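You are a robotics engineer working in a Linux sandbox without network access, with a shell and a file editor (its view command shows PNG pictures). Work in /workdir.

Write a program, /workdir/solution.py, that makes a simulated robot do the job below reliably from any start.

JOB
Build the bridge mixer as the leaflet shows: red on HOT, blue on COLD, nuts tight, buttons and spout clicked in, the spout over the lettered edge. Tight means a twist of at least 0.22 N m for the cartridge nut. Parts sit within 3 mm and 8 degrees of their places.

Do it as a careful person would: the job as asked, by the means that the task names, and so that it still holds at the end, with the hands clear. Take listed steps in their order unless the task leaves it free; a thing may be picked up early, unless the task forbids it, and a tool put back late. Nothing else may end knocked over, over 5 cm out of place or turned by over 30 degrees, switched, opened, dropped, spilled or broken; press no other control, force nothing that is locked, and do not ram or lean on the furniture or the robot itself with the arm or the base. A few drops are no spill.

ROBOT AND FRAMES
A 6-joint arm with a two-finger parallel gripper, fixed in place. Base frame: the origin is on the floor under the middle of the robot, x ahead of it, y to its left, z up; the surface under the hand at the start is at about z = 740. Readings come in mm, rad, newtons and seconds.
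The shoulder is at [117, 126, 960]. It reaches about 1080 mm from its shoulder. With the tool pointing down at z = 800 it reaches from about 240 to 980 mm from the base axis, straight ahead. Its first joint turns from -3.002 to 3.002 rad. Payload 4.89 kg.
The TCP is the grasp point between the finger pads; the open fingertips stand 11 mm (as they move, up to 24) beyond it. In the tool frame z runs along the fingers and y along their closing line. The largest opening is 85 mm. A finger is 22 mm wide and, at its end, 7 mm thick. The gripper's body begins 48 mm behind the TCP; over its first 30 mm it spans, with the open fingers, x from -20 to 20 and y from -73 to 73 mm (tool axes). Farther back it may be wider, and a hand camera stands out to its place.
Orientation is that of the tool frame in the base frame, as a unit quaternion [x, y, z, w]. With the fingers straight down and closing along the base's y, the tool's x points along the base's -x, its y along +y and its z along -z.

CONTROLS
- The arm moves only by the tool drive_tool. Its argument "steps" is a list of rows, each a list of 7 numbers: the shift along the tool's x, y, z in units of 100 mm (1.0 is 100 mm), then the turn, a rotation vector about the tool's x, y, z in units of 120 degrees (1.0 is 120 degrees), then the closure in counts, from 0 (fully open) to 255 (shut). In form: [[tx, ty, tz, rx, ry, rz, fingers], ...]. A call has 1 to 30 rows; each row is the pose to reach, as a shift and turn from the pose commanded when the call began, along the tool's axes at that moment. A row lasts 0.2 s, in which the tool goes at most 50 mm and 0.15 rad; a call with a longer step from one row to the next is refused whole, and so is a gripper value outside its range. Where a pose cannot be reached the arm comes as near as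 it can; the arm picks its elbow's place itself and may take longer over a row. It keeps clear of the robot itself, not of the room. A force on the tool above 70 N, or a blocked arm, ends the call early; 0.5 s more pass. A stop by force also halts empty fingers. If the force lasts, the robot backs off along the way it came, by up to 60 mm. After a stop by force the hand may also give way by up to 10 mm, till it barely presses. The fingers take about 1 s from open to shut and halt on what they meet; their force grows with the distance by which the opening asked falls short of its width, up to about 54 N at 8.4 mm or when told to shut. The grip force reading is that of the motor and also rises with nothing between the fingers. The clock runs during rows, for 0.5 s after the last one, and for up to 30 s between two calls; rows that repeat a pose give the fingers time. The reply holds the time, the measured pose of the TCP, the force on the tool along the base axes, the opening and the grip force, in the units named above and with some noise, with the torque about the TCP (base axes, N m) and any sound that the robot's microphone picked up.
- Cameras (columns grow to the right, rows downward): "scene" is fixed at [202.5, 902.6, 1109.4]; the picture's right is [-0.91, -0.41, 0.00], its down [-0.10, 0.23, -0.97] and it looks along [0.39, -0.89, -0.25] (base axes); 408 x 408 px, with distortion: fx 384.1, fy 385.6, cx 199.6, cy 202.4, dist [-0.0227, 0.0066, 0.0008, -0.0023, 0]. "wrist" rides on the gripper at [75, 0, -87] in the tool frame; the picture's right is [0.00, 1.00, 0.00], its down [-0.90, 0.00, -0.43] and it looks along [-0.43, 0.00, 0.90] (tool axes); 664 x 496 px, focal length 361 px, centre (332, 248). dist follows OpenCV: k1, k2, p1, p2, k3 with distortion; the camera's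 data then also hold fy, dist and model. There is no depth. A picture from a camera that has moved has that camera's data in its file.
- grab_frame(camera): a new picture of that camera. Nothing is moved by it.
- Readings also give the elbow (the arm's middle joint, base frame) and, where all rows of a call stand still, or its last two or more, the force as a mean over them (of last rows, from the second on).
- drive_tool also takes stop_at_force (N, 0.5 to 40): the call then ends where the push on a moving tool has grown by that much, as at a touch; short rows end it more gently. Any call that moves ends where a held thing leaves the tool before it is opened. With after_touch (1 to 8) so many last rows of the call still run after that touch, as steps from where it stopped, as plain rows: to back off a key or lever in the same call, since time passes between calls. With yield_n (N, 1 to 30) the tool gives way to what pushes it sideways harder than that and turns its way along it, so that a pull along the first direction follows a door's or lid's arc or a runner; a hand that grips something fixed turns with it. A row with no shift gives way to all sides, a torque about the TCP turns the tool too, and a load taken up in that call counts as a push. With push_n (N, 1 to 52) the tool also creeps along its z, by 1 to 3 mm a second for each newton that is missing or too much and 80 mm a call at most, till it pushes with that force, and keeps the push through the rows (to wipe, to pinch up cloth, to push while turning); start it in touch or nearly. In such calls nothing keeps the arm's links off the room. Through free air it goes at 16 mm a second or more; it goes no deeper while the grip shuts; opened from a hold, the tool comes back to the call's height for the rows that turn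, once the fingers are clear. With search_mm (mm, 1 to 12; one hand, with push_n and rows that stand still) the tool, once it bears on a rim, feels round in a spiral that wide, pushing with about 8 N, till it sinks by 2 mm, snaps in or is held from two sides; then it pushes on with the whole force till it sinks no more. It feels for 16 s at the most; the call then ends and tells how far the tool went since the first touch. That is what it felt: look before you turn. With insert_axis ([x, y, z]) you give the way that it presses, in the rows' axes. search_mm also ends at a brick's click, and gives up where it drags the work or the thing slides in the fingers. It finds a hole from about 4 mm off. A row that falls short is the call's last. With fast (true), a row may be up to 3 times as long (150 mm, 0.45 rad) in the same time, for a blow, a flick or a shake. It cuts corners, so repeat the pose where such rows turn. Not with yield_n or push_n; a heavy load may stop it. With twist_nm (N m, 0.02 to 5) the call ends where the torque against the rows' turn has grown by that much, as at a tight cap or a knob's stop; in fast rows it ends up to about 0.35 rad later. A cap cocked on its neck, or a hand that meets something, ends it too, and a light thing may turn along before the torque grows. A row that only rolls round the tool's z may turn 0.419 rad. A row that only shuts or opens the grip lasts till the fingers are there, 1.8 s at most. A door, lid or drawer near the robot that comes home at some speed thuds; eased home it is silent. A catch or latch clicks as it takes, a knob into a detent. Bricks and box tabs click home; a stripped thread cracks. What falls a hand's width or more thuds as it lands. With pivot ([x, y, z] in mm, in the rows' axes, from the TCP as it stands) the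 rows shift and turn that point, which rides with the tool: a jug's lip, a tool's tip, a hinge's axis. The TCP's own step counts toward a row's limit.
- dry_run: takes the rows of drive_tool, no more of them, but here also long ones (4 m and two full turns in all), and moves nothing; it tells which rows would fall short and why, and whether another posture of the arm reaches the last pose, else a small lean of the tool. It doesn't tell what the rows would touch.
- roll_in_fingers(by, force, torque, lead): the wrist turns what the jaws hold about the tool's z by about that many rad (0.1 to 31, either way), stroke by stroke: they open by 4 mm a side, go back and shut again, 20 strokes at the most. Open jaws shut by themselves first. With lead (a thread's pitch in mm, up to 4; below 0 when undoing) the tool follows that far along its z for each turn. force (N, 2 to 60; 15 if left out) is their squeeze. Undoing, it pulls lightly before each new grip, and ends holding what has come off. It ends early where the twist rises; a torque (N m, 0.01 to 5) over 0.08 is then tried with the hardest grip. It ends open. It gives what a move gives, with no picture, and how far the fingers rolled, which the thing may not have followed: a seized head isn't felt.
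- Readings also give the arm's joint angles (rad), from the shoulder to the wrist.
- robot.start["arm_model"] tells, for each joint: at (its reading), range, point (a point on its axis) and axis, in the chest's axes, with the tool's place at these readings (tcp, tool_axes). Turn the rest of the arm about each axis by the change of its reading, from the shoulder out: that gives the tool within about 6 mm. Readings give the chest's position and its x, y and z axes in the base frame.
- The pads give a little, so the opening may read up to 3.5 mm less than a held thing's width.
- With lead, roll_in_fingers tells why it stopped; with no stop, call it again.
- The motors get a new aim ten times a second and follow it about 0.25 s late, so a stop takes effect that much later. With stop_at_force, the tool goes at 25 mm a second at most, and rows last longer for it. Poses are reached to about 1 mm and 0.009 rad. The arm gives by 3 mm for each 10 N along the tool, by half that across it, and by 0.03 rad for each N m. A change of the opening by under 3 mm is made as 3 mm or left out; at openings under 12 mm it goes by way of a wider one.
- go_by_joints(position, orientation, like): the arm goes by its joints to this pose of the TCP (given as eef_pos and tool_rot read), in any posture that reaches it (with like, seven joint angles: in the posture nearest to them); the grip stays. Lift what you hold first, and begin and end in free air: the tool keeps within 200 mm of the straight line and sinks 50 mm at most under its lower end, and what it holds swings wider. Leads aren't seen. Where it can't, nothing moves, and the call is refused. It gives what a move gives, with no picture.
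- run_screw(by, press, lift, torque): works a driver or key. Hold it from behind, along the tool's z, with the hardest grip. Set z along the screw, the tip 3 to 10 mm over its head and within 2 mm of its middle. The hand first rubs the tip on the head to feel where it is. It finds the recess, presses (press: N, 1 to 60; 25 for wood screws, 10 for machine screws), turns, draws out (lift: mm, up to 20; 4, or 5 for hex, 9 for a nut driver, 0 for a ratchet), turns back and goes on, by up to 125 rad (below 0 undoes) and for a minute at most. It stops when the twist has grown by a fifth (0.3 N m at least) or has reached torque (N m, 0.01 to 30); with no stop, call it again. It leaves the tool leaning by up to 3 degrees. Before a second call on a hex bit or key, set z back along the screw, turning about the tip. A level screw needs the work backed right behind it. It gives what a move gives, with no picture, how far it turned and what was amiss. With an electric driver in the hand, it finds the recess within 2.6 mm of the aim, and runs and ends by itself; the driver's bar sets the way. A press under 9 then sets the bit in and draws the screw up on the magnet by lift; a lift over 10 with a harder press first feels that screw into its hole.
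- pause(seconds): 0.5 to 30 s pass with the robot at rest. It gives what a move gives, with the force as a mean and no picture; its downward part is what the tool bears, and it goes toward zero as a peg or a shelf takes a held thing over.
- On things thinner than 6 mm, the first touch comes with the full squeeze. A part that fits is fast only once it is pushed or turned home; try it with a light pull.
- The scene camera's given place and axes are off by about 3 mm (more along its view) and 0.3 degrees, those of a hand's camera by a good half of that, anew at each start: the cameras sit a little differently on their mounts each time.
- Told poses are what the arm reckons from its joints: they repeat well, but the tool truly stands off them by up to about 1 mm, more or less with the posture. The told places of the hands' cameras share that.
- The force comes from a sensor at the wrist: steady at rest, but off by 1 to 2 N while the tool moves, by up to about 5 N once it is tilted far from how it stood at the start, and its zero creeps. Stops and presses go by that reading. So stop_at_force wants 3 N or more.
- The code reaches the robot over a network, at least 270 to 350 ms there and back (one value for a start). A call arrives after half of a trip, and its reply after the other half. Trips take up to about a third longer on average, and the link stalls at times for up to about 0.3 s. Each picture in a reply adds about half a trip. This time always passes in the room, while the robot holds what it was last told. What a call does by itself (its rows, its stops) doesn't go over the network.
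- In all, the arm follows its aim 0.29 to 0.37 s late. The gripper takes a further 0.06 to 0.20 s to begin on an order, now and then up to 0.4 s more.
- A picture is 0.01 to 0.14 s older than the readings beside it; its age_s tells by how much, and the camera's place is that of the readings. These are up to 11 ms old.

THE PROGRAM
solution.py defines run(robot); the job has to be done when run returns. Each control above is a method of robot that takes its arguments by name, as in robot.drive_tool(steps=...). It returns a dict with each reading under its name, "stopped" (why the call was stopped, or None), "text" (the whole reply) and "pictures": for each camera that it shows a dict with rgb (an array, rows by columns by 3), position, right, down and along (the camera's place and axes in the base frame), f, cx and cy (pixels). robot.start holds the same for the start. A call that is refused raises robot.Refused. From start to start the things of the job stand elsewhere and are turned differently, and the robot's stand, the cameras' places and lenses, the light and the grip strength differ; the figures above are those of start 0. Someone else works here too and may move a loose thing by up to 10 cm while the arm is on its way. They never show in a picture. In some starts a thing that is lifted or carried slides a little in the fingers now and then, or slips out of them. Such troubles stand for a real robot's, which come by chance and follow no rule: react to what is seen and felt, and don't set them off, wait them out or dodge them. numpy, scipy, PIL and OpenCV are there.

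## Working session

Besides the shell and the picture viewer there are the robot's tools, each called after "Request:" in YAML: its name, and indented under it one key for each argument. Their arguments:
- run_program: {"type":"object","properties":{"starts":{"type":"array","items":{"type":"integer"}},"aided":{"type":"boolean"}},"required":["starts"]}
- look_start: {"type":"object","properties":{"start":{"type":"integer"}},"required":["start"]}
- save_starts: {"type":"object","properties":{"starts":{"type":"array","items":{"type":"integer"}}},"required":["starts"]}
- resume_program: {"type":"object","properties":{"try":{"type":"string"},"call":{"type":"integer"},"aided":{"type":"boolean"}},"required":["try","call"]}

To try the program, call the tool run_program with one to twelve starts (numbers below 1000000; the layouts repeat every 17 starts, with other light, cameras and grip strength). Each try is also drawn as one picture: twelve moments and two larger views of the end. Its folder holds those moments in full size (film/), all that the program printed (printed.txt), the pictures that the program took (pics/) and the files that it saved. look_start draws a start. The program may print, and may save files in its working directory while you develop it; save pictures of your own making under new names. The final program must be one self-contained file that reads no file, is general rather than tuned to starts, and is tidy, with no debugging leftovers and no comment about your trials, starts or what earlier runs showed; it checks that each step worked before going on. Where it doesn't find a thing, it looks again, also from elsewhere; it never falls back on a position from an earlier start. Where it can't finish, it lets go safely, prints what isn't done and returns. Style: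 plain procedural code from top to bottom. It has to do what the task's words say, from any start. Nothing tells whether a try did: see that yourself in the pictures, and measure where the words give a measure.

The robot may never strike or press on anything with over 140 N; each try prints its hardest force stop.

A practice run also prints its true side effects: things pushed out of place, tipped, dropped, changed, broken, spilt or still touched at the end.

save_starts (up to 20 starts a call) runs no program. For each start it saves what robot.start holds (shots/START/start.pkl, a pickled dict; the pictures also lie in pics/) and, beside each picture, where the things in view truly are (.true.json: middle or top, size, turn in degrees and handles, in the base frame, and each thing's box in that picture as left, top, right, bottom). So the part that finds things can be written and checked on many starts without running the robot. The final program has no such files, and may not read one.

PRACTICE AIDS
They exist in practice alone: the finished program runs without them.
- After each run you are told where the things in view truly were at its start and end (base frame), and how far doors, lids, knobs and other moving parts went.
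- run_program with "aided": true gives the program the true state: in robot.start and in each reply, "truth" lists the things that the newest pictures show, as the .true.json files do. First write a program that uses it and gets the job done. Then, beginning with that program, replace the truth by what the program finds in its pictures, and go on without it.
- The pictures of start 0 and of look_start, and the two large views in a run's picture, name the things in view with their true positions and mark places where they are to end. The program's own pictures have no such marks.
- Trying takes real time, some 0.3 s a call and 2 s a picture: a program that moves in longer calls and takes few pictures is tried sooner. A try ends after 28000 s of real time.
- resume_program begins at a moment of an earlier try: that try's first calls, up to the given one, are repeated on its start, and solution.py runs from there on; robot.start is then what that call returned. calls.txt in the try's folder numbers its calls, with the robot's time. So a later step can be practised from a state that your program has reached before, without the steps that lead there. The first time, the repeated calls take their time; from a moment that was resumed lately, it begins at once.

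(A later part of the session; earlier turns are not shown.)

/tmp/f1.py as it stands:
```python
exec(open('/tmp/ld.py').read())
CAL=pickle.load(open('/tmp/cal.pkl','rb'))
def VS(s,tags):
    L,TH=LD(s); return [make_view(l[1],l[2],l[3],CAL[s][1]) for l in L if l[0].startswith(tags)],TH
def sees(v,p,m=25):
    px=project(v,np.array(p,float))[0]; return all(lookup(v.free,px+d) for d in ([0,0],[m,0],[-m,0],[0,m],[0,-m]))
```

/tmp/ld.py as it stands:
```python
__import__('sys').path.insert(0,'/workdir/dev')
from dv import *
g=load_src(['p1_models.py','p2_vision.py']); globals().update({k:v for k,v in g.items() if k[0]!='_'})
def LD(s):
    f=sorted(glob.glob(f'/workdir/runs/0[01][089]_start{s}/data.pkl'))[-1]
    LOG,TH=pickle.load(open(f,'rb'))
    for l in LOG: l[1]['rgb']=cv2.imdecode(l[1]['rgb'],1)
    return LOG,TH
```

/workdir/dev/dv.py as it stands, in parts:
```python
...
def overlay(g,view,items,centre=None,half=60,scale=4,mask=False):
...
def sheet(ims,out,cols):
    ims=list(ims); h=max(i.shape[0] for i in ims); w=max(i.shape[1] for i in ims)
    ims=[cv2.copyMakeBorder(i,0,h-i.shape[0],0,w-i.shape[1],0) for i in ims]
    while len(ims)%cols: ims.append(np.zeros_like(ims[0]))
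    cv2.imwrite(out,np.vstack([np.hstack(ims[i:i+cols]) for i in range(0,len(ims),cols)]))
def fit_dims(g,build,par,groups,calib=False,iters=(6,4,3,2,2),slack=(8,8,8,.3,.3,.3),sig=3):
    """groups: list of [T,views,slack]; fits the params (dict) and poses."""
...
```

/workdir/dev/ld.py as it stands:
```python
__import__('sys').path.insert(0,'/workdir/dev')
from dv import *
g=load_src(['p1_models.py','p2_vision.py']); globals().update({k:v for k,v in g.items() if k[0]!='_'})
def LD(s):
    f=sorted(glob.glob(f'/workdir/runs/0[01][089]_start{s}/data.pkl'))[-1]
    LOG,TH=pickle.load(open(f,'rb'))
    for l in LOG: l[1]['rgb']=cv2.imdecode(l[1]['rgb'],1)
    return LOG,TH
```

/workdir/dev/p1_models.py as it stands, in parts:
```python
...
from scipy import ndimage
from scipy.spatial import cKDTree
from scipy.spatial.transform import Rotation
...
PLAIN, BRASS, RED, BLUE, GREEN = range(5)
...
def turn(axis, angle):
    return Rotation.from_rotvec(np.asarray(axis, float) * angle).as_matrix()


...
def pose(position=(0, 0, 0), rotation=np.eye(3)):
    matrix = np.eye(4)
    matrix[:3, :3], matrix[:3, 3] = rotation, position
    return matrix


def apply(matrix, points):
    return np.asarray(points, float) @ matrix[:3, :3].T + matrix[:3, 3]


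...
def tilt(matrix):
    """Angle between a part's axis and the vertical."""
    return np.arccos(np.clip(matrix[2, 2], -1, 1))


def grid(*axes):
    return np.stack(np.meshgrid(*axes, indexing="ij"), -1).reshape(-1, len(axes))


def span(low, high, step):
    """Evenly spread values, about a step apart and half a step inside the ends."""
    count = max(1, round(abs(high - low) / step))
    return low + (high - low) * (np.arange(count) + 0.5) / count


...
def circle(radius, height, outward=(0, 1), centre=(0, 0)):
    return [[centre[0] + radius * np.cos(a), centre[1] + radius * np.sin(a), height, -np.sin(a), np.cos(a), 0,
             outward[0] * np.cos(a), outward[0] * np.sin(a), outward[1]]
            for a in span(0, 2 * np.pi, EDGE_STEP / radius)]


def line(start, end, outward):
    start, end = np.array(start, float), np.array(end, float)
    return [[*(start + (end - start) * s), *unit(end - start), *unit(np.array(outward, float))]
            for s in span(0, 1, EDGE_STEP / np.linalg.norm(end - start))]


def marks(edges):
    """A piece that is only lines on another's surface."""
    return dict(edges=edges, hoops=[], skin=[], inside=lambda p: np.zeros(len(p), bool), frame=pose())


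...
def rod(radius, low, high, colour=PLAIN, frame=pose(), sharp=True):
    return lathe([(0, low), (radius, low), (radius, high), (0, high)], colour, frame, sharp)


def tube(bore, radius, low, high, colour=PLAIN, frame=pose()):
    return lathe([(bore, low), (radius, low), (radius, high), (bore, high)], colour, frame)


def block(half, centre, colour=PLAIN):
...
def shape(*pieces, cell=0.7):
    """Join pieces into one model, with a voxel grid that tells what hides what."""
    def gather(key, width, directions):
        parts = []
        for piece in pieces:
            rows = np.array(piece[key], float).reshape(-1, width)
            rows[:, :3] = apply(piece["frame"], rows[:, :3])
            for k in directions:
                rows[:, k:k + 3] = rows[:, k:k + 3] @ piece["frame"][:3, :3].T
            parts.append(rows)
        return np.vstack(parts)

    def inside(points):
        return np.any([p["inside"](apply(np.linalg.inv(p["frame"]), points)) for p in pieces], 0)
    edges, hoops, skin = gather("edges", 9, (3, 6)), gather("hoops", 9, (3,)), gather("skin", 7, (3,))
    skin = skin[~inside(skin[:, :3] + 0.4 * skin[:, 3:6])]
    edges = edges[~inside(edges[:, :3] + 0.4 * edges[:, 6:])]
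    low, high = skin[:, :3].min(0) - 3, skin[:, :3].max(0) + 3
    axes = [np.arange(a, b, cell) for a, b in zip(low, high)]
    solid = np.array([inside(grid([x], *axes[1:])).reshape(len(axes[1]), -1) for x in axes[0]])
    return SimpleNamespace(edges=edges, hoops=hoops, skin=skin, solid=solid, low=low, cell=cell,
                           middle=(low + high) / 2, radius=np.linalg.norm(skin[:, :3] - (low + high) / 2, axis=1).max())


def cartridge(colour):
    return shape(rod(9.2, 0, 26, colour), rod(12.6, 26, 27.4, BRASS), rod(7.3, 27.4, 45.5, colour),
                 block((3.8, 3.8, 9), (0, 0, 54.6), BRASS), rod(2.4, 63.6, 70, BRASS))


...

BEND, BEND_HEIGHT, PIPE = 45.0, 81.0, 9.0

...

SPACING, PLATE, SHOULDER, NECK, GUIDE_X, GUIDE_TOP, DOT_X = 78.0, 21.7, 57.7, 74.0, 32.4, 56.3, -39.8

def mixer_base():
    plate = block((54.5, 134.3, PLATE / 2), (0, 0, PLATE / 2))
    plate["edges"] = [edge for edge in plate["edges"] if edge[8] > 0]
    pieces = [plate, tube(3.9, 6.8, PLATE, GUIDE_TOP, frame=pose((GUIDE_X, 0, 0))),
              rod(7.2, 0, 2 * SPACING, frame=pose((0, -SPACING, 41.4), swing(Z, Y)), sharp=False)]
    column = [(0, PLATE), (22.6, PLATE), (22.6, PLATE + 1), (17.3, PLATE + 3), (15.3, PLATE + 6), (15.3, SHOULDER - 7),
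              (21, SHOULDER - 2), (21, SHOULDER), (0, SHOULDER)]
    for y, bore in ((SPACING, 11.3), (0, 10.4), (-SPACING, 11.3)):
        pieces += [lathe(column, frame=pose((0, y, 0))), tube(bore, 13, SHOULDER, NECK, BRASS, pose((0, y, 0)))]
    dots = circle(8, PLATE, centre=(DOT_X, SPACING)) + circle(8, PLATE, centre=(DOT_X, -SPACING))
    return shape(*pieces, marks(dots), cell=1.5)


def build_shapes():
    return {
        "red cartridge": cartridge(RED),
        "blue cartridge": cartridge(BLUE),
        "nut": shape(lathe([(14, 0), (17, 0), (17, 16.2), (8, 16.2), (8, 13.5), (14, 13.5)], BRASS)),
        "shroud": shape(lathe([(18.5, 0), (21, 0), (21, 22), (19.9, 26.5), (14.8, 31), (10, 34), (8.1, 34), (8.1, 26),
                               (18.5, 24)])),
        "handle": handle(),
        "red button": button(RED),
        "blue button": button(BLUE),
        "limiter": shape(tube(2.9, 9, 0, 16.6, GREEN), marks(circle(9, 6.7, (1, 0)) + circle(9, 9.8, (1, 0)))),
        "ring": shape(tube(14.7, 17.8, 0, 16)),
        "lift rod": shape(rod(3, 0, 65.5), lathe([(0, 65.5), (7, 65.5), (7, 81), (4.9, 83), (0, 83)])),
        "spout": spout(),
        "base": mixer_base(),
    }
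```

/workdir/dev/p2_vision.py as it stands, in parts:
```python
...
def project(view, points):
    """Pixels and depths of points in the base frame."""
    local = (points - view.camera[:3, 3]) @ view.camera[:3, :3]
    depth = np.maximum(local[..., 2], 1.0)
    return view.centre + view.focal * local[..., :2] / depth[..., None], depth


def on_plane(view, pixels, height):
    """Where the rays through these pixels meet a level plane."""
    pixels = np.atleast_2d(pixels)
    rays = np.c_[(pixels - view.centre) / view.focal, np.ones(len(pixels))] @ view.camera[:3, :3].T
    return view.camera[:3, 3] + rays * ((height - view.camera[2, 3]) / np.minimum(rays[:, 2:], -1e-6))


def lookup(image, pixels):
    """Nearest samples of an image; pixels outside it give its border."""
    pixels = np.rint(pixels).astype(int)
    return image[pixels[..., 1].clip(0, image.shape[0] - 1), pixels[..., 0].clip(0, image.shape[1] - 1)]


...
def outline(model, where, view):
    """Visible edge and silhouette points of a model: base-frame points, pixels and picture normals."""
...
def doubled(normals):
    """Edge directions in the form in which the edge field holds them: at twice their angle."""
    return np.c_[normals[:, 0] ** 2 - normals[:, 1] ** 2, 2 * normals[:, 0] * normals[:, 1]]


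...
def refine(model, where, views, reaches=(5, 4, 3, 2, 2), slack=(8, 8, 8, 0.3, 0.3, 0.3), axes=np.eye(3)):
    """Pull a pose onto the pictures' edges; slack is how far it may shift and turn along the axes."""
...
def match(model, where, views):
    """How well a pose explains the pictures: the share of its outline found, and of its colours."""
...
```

View /tmp/a.png

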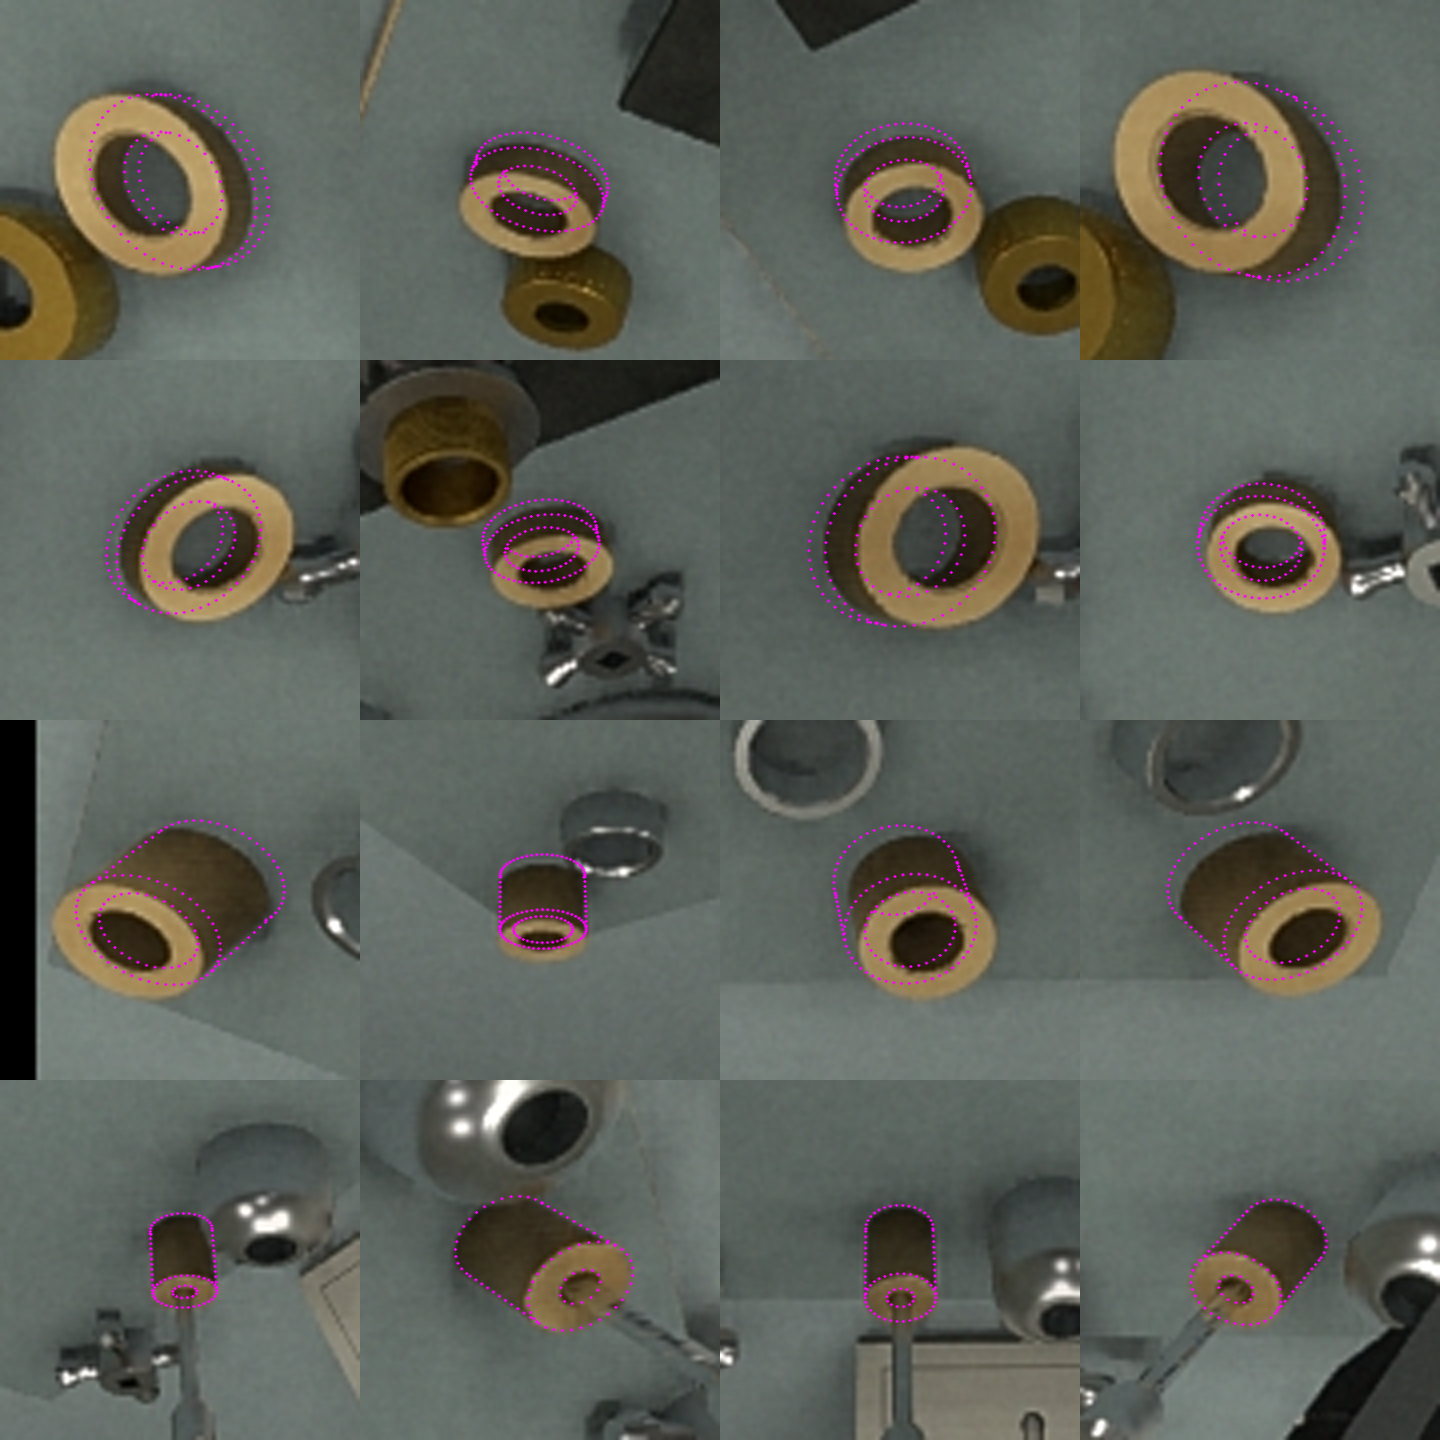

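```bash
cd /workdir; python3 - <<'E'
exec(open('/tmp/f1.py').read())
def build(ro,ri,h): return shape(tube(ri,ro,0,h,BRASS))
ims=[]
for name,c,par in (('lowR',(-60,-196,5),dict(ro=18,ri=10.5,h=11)),('lowL',(20,196,5),dict(ro=18,ri=10.5,h=11)),('tall',(175,285,6),dict(ro=18,ri=10.5,h=24))):
    G=[]
    for s in (3,10,14):
        vs,TH=VS(s,('survey','cal','close')); T=CAL[s][0]@pose(c)
        vs=[v for v in vs if sees(v,T[:3,3],30)]
        G.append([refine(build(**par),T,vs,(8,6,4),(8,8,8,1e-4,1e-4,1e-4)),vs,(8,8,8,1e-4,1e-4,1e-4)])
    m,_=fit_dims(g,build,par,G,iters=(4,3,2,2))
    print(name,[(np.linalg.inv(CAL[s][0])@x[0])[:3,3].round(1) for s,x in zip((3,10,14),G)])
    ims+=[overlay(g,v,[(m,G[0][0])],half=45,scale=3) for v in G[0][1][:4]]
sheet(ims,'/tmp/a.png',6)
# leaflet corners
ims=[]
vs,TH=VS(3,('survey','over'))
print([t for t in TH if 'leaf' in t['name']],CAL[3][0][:3,3])
sheet([np.ascontiguousarray(v.rgb[::-1,::-1,::-1]) for v in vs[7:10]+vs[12:15]],'/tmp/b.png',3)
E
```

```text
{'ro': 17.79, 'ri': 10.12, 'h': 11.0}
   [ 699.99 -114.03  751.79] [-0.   0.   0.1] [0.82 0.67]
   [ 599.89 -114.29  752.26] [-0. -0.  0.] [0.83 0.62]
   [ 600.36 -164.78  752.01] [-0. -0. -0.] [0.83 0.69]
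lowR [array([ -59.8, -199.7,    0.6]), array([ -59.8, -199.8,    0.4]), array([-5.950e+01, -2.002e+02,  1.000e-01])]
{'ro': 17.81, 'ri': 10.12, 'h': 10.92}
   [779.29 285.65 751.75] [-0.   0.   0.1] [0.79 0.59]
   [679.62 285.45 752.38] [-0. -0.  0.] [0.78 0.57]
   [680.12 235.39 752.29] [-0. -0. -0.] [0.83 0.63]
lowL [array([ 20.2, 199.8,   0.6]), array([ 20.1, 199.9,   0.5]), array([ 20.1, 200. ,   0.3])]
{'ro': 16.87, 'ri': 9.07, 'h': 23.4}
   [936.92 375.87 751.67] [-0.   0.   0.1] [0.8  0.86]
   [837.44 375.46 752.41] [-0. -0.  0.] [0.73 0.83]
   [837.86 325.58 752.42] [-0. -0. -0.] [0.8  0.82]
tall [array([177.9, 289.8,   0.5]), array([177.9, 289.9,   0.5]), array([177.8, 290.2,   0.5])]
[{'name': 'mixer leaflet', 'centre': [1095.0, 82.0, 873.0], 'size': [420.0, 193.0, 265.0], 'yaw': -90.0, 'tilt': 0, 'foot_top_z': [740.0, 1005.0]}] [759.43428804  85.78923615 751.17404858]
```

View /tmp/a.png

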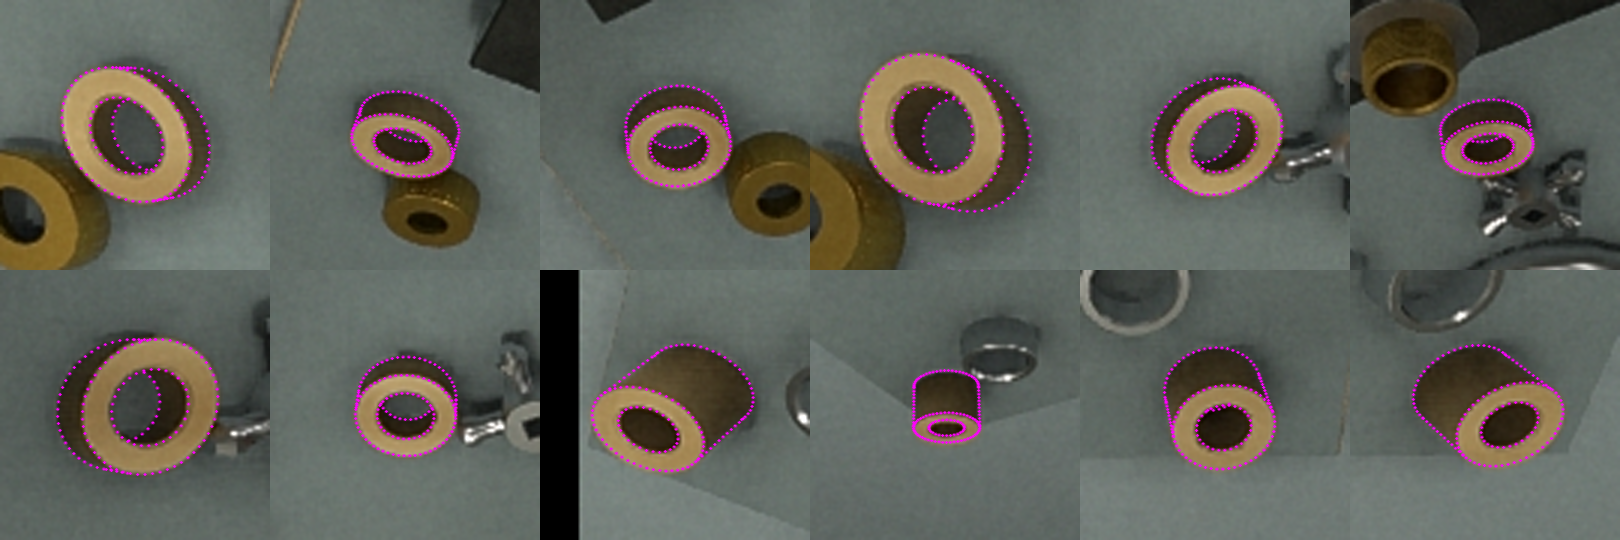

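View /tmp/b.png

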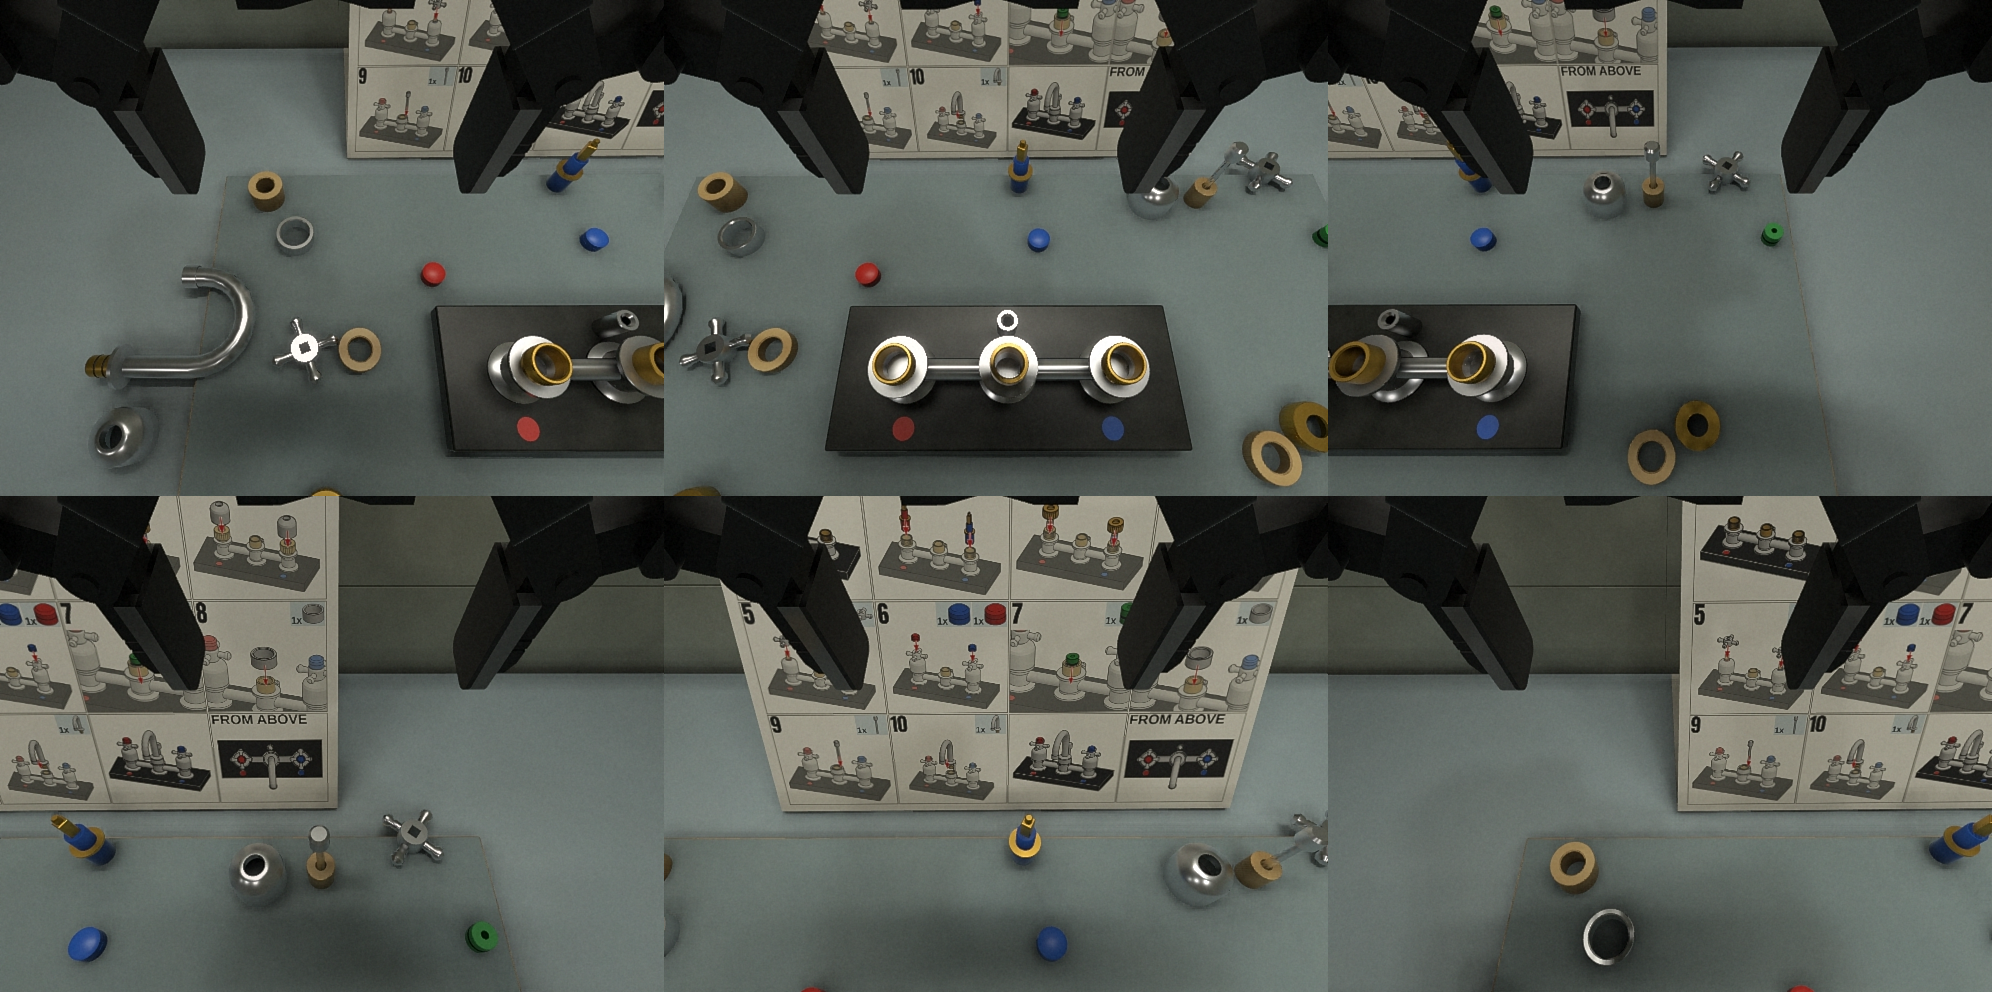

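```bash
cd /workdir; python3 - <<'E'
exec(open('/tmp/f1.py').read())
def build(w,dx,h):
    c=[(0,-w,0),(0,w,0),(dx,w,h),(dx,-w,h)]
    return shape(marks(sum([line(c[i],c[(i+1)%4],(-1,0,.5)) for i in range(4)],[])),block((2,2,2),(50,0,0)),cell=4)
G=[];par=dict(w=210,dx=136,h=264)
for s in (0,1,3,5,8):
    vs,TH=VS(s,('survey','over')); t=[t for t in TH if 'leaf' in t['name']][0]
    R=turn(Z,np.radians(t['yaw']+90)); T=pose(np.array(t['centre'])*[1,1,0]+[0,0,740]-R@[96.5,0,0],R)
    vs=[vs[0]]+vs[7:10]+vs[12:15]
    G.append([refine(build(**par),T,vs,(10,8,6,4),(8,8,.01,1e-4,1e-4,.05)),vs,(8,8,.01,1e-4,1e-4,.05)]); print(T[:3,3],CAL[s][0][:3,3].round())
for k in range(3): m,_=fit_dims(g,build,par,G,iters=(6,4,3,2,2),sig=10); break
sheet([overlay(g,v,[(m,G[0][0])],centre=(332,248),half=332,scale=1) for v in G[0][1][:6]],'/tmp/a.png',3)
E
```

```text
[842.55878519 -44.36780143 740.        ] [610. -15. 752.]
[896.55878519  31.63219857 740.        ] [660.  35. 752.]
[998.5  82.  740. ] [759.  86. 751.]
[993.55878519  90.36780143 740.        ] [760.  86. 751.]
[948.5 106.  740. ] [710.  85. 753.]
{'w': 210.21, 'dx': 138.52, 'h': 262.71}
   [844.42 -44.57 740.  ] [-0.   0.   1.6] [0.72 1.  ]
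   [899.44  31.92 740.01] [-0.   0.   1.6] [0.64 1.  ]
   [1000.51   82.15  740.02] [-0.   0.   0.5] [0.69 1.  ]
   [996.41  90.64 740.02] [ 0.   0.  -1.9] [0.65 1.  ]
   [951.96 106.14 740.02] [ 0.  -0.  -0.2] [0.63 1.  ]
```

View /tmp/a.png

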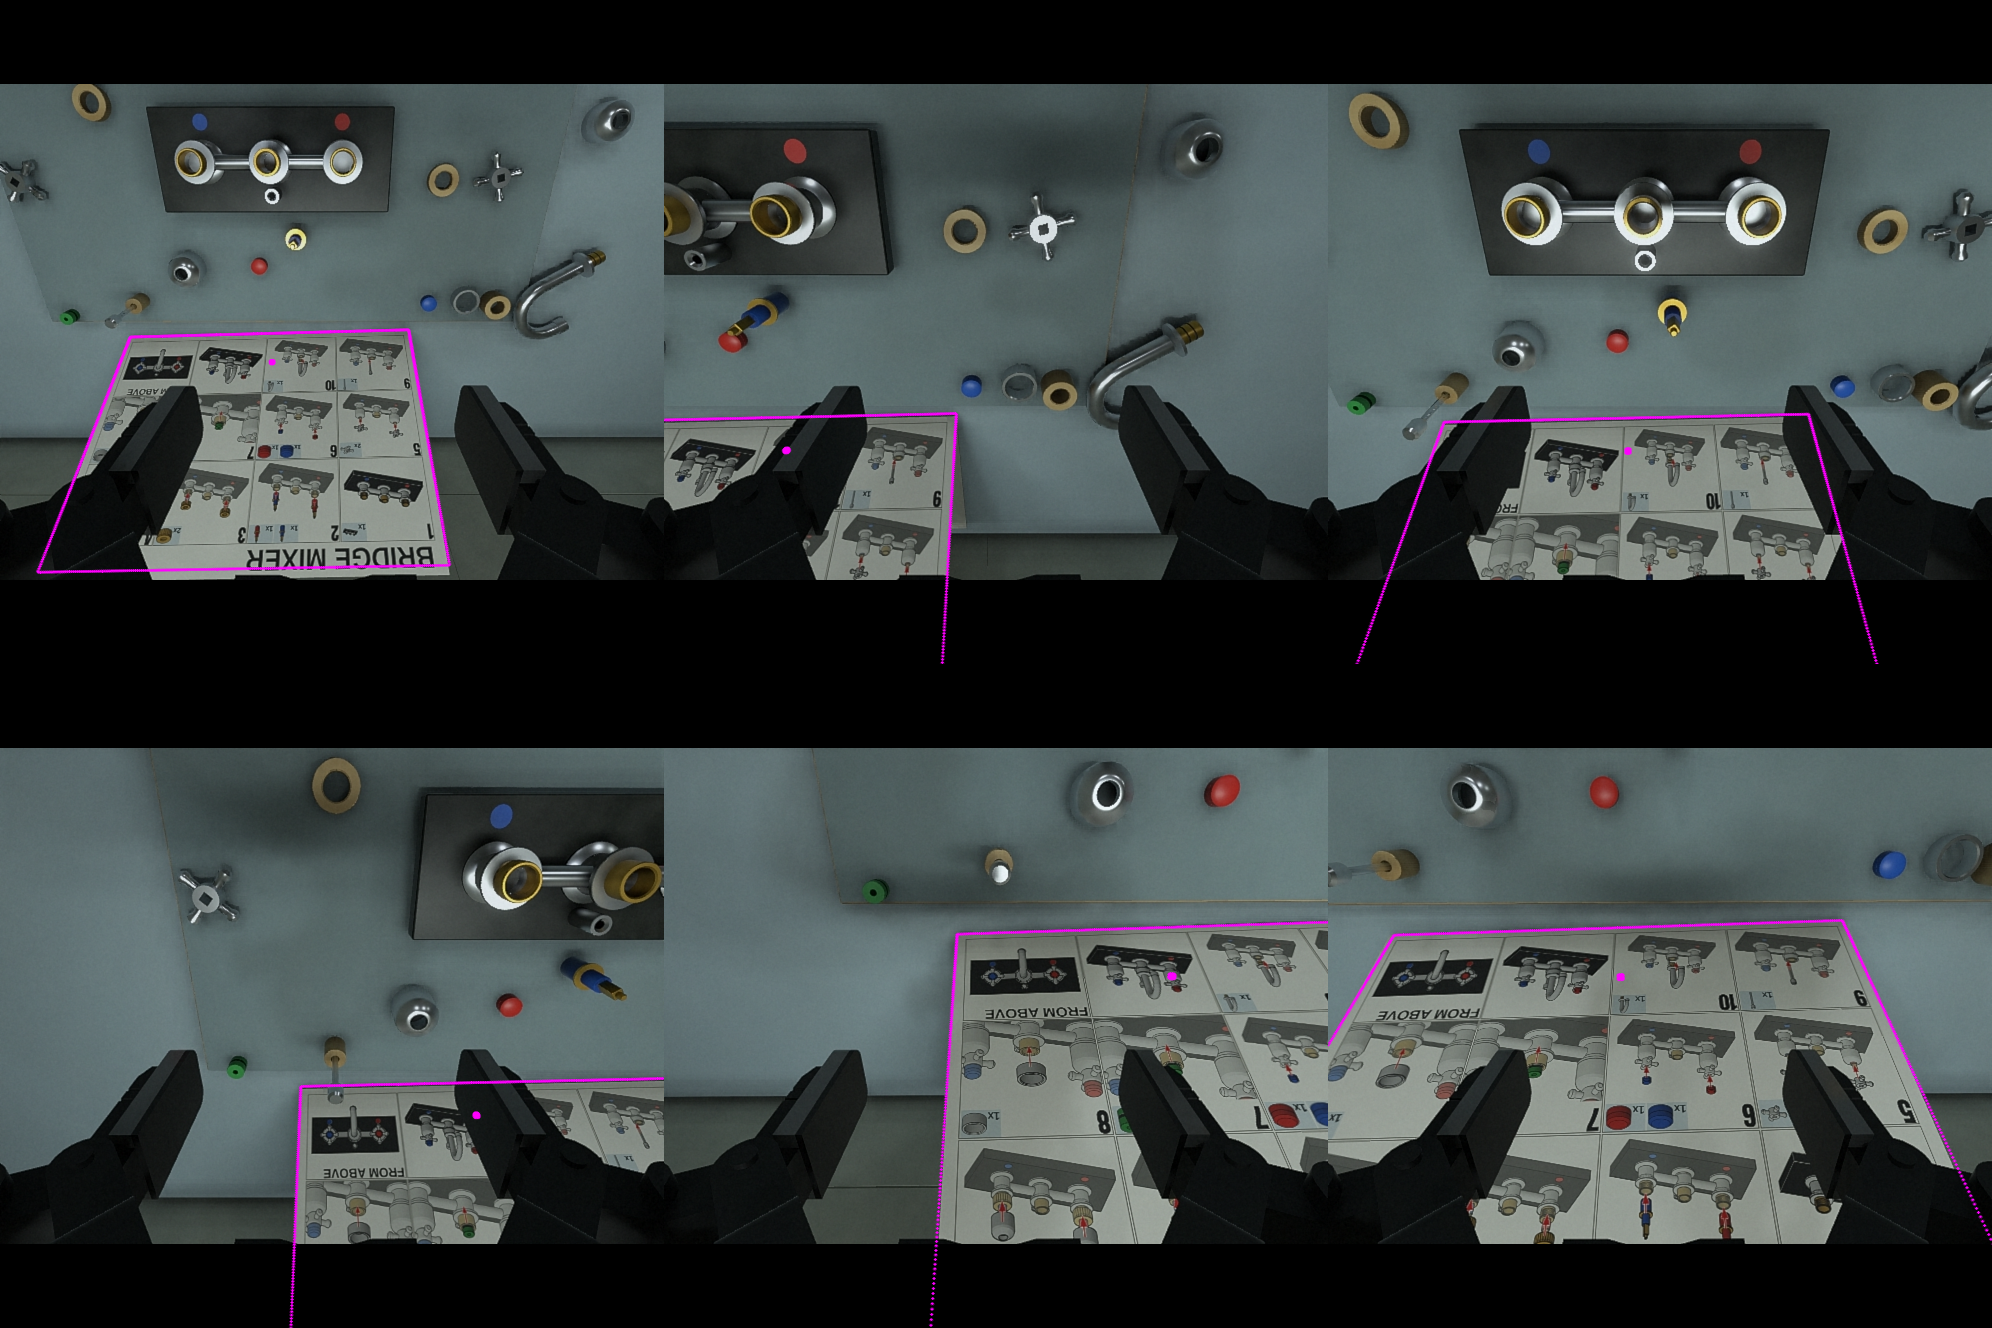

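```bash
cd /workdir; python3 - <<'E'
s=open('dev/p1_models.py').read()
i=s.index('BEND, BEND_HEIGHT'); j=s.index('SPACING, PLATE')
s=s[:i]+'''BEND, BEND_HEIGHT = 41.0, 84.0


def spout(bend=BEND, height=BEND_HEIGHT, pipe=8.9, plug=8.4, collar=22, collar_r=18, collar_t=2.5, mouth=9.5, drop=14, g1=7, g2=14):
    pieces = [rod(pipe, 0, 4.6, sharp=False, frame=pose((-bend, 0, height), turn(Y, -a)) @ pose((bend, 0, -2.3)))
              for a in span(0, np.pi, np.pi / 32)]
    return shape(rod(plug, 0, collar, BRASS), marks(circle(plug, g1, (1, 0)) + circle(plug, g2, (1, 0))),
                 rod(collar_r, collar, collar + collar_t), rod(pipe, collar + collar_t, height, sharp=False),
                 *pieces, rod(mouth, 0, 10, frame=pose((-2 * bend, 0, height - drop))), rod(pipe, 0, drop-10, sharp=False, frame=pose((-2 * bend, 0, height - drop+10))), cell=1.0)


'''+s[j:]
s=s.replace('''def build_shapes():''','''TABLE, BOARD_X, BOARD_HALF, PLATE_HALF = -12.0, 50.0, (160.0, 340.0), (54.5, 134.3)
ROD_HOLDER, SPOUT_HOLDER = (175, -200, 0), (178, 290, 0)


def holders():
    return [(shape(tube(bore, radius, 0, height, BRASS)), pose(place))
            for bore, radius, height, place in ((10.1, 17.8, 11.4, (-60, -200, 0)), (10.1, 17.8, 11.4, (20, 200, 0)),
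                                                (4.2, 10.8, 24.5, ROD_HOLDER), (9.1, 16.9, 24, SPOUT_HOLDER))]


def leaflet():
    lean = pose(rotation=turn(Y, np.radians(27.8)))
    sheet, foot = block((2, 210, 157), (2, 0, 157)), block((96, 210, 2), (100, 0, 2))
    corners = apply(lean, [(0, -210, 280), (0, -210, 0), (0, 210, 0), (0, 210, 280)])
    rim = [line(start, end, -lean[:3, 0])[::3] for start, end in zip(corners, corners[1:])]
    sheet.update(edges=[], frame=lean @ sheet["frame"])
    foot.update(edges=[])
    return shape(sheet, foot, marks(sum(rim, [])), cell=4.0)


def build_shapes():''').replace('''        "base": mixer_base(),
''','''        "base": mixer_base(),
        "leaflet": leaflet(),
''').replace("block((54.5, 134.3, PLATE / 2)","block((*PLATE_HALF, PLATE / 2)")
open('dev/p1_models.py','w').write(s)
E
cat > dev/p2b_search.py <<'E'
# ---------------------------------------------------------------- finding things

scene = SimpleNamespace()


def thing(name, where, model=None):
    return SimpleNamespace(name=name, where=where, model=model or scene.shapes[name])


def middle(item):
    return apply(item.where, item.model.middle)


def known_things():
    return scene.fixed + scene.fitted + scene.loose


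def floor_height(points):
    """Height of the table, the board or the mixer's plate under these points."""
    local = (points[..., :2] - scene.base[:2, 3]) @ scene.base[:2, :2]
    on_board = (abs(local - (BOARD_X, 0)) < BOARD_HALF).all(-1)
    on_plate = (abs(local) < PLATE_HALF).all(-1)
    return scene.base[2, 3] + TABLE * ~on_board + PLATE * on_plate


def at_rest(model, rotation, spots):
    """Where the middle of a shape comes to lie when it is lowered onto these spots."""
    feet = (model.hull - model.middle) @ rotation.T
    feet = feet[feet[:, 2] < feet[:, 2].min() + 14]
    return np.c_[spots[:, :2], (floor_height(spots[:, None, :2] + feet[:, :2]) - feet[:, 2]).max(1)]


def rest_rotations(name):
    """The ways in which a part may stand, lean on an edge or lie."""
    radius, round_ = scene.shapes[name].radius, [0.0]
    if name == "spout":
        ways = [(0, span(0, 2 * np.pi, 0.1)), (86, (-np.pi / 2, np.pi / 2)), (96, (-np.pi / 2, np.pi / 2))]
    elif name == "handle":
        ways = [(angle, span(0, np.pi / 2, 0.26)) for angle in (0, 18, 31, 180)]
    elif name == "lift rod" or "cartridge" in name:
        ways = [(0, round_), (85, round_), (97, round_)]
    else:
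        ways = [(angle, round_) for angle in (0, 18, 32, 90, 125, 180)]
    return [turn(Z, way) @ turn(Y, np.radians(angle)) @ turn(Z, spin - way * (angle < 45))
            for angle, spins in ways for spin in spins
            for way in span(0, 2 * np.pi, 8 / (radius * np.sin(np.radians(angle)) + 0.1))]


def blurred(image, view, spot, millimetres):
    """An image blurred by a length that is measured at the spot."""
    return cv2.GaussianBlur(image, (0, 0), millimetres * view.focal / max(project(view, spot)[1], 100))


def clear_views(views, spot, radius, count=3):
    """The views that show a ball round the spot best: wholly, and from near."""
    def merit(view):
        pixels, depth = project(view, spot + radius * grid((-1, 0, 1), (-1, 0, 1), (0,)))
        return lookup(view.free, pixels).mean() ** 2 / np.linalg.norm(spot - view.camera[:3, 3])
    return sorted((view for view in views if lookup(view.free, project(view, spot)[0])), key=merit)[::-1][:count]


def scan(model, rotations, places_for, views, blur=1.8):
    """Slide a shape's outline over the edge fields; gives each rotation's best pose, the best first."""
    spot = places_for(rotations[0]).mean(0)
    fields, found = [blurred(view.field, view, spot, blur) for view in views], []
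    for rotation in rotations:
        places = places_for(rotation)
        score, count, offset = np.zeros(len(places)), 20, rotation @ model.middle
        for view, field in zip(views, fields):
            _, pixels, normals = outline(model, pose(places.mean(0) - offset, rotation), view)
            keep = slice(None, None, 1 + len(pixels) // 130)
            shifts = project(view, places)[0] - project(view, places.mean(0))[0]
            score += (lookup(field, pixels[keep] + shifts[:, None]) * doubled(normals[keep])).sum((1, 2))
            count += len(pixels[keep])
        found.append((score.max() / count, pose(places[score.argmax()] - offset, rotation)))
    return [where for _, where in sorted(found, key=lambda entry: -entry[0])]


def quality(model, where, views):
    edges, colours = match(model, where, views)
    return edges * min(1, 0.4 + colours)


def hunt(name, spot, views, radius=16):
    """The best fit of a part that rests near the spot: its quality and its pose."""
    model = scene.shapes[name]
    views = clear_views(views, spot, model.radius)
    spots = spot[:2] + grid(*[span(-radius, radius, 2.6)] * 2)

    def places_for(rotation):
        plug = rotation @ (model.middle - (0, 0, 11)) if name == "spout" else np.zeros(3)
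        return at_rest(model, rotation, spots + plug[:2])
    if not views:
        return 0, None
    guesses = scan(model, rest_rotations(name), places_for, views, 2.6 if name == "spout" else 1.8)
    guesses = guesses[:4] + [where for where in guesses[4:] if tilt(where) < 0.01][:1]
    fits = [refine(model, where, views, (6, 4, 3, 2, 2)) for where in guesses]
    return max(((quality(model, where, views), where) for where in fits), key=lambda fit: fit[0])


def uncovered(view, things):
    """The part of a view that neither the hand nor these things take up."""
    free = view.free.copy()
    for item in things:
        pixels, depth = project(view, apply(item.where, item.model.skin[:, :3]))
        dots = np.ones(free.shape, np.uint8)
        pixels = np.rint(pixels[depth > 50]).astype(int)
        pixels = pixels[((pixels >= 0) & (pixels < free.shape[::-1])).all(1)]
        if len(pixels):
            dots[pixels[:, 1], pixels[:, 0]] = 0
            free &= cv2.distanceTransform(dots, cv2.DIST_L2, 3) > 5 * view.focal / max(np.median(depth), 100)
    return free


def suspects(views, centre, half):
    """Spots in a rectangle where edges run every way and nothing known stands, with the colours there."""
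    xs, ys = span(-half[0], half[0], 5), span(-half[1], half[1], 5)
    places = np.c_[centre[:2] + grid(xs, ys), np.zeros(len(xs) * len(ys))]
    places[:, 2] = floor_height(places) + 12
    total, weight = np.zeros((len(places), 5)), np.full(len(places), 1e-3)
    for view in views:
        free = uncovered(view, known_things())
        aim = on_plane(view, view.centre - (0, 80), scene.base[2, 3])[0]
        field = view.field * free[..., None]
        layers = [blurred(np.linalg.norm(field, axis=2), view, aim, 9) - np.linalg.norm(blurred(field, view, aim, 9), axis=2)]
        layers += [blurred(((view.colours == colour) & free).astype(np.float32), view, aim, 9)
                   for colour in (BRASS, RED, BLUE, GREEN)]
        pixels, depth = project(view, places)
        share = lookup(free, pixels) * (300 / np.maximum(np.linalg.norm(places - view.camera[:3, 3], axis=1), 200)) ** 4
        total += share[:, None] * lookup(np.dstack(layers), pixels)
        weight += share
    maps = (total / (weight[:, None] + 0.15)).reshape(len(xs), len(ys), 5)
    found = []
    for colour in range(5):
        layer = ndimage.gaussian_filter(maps[..., colour], 1)
        peaks = (layer == ndimage.maximum_filter(layer, 7)) & (layer > (0.035 if colour == PLAIN else 0.05))
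        found += [(colour, place, level) for place, level in zip(places[peaks.ravel()], layer[peaks])]
    return sorted(found, key=lambda entry: -entry[2])
E
python3 - <<'E'
s=open('/workdir/dev/p1_models.py').read()
s=s.replace("from scipy.spatial import cKDTree","from scipy.spatial import ConvexHull, cKDTree")
s=s.replace("""    return SimpleNamespace(edges=edges, hoops=hoops, skin=skin, solid=solid, low=low, cell=cell,
""","""    hull = np.vstack([edges[::2, :3], skin[::max(1, len(skin) // 250), :3]])
    return SimpleNamespace(edges=edges, hoops=hoops, skin=skin, hull=hull, solid=solid, low=low, cell=cell,
""").replace("import ConvexHull, cKDTree","import cKDTree")
open('/workdir/dev/p1_models.py','w').write(s)
E
sed -i "s/'p2_vision.py'\]/'p2_vision.py','p2b_search.py']/" /tmp/ld.py
cat >> /tmp/f1.py <<'E'
scene.shapes=build_shapes()
def SETUP(s,TH):
    scene.base=CAL[s][0]; scene.loose=[]; scene.fitted=[]
    t=[t for t in TH if 'leaf' in t['name']][0]
    R=turn(Z,np.radians(t['yaw']+90)); T=pose(np.array(t['centre'])*[1,1,0]+[0,0,740]-R@[94,0,0],R)
    scene.fixed=[thing('base',scene.base),thing('leaflet',T)]+[thing('holder',scene.base@w,m) for m,w in holders()]
E
python3 - <<'E'
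exec(open('/tmp/f1.py').read())
G=[];ims=[]
for s in (0,2,3,4,7,10,14,15,6):
    vs,TH=VS(s,('survey','close swan')); SETUP(s,TH); t0=time.time()
    t=[t for t in TH if 'swan' in t['name']][0]
    sp=[x for x in suspects(vs,np.array(t['centre']),(110,110)) if x[0]==BRASS]
    q,T=max((hunt('spout',x[1],vs) for x in sp),key=lambda f:f[0])
    print(s,len(sp),round(q,2),apply(T,scene.shapes['spout'].middle).round(),t['centre'],np.degrees(tilt(T)).round(),t['tilt'],round(time.time()-t0,1))
    G.append([T,clear_views(vs,np.array(t['centre']),60,4),(8,8,8,.3,.3,.3)])
    ims.append(overlay(g,G[-1][1][0],[(scene.shapes['spout'],T)],half=120,scale=2))
pickle.dump([x[0] for x in G],open('/tmp/sp.pkl','wb'))
sheet(ims,'/tmp/a.png',5)
E
```

```text
0 1 0.37 [783. 365. 757.] [786.0, 366.0, 757.0] 84.0 84 2.4
2 1 0.35 [825. 518. 755.] [829.0, 517.0, 757.0] 82.0 84 2.5
3 1 0.37 [800. 444. 758.] [803.0, 442.0, 761.0] 87.0 90 2.5
4 1 0.32 [822. 353. 761.] [829.0, 348.0, 760.0] 87.0 89 2.4
7 1 0.36 [880. 443. 756.] [880.0, 446.0, 758.0] 95.0 97 2.4
10 1 0.36 [669. 458. 758.] [671.0, 455.0, 760.0] 86.0 87 2.4
14 1 0.3 [728. 411. 762.] [731.0, 410.0, 759.0] 98.0 87 2.4
15 1 0.34 [896. 439. 766.] [902.0, 444.0, 756.0] 95.0 88 2.5
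6 1 0.44 [863. 356. 755.] [865.0, 356.0, 758.0] 96.0 97 2.4
```

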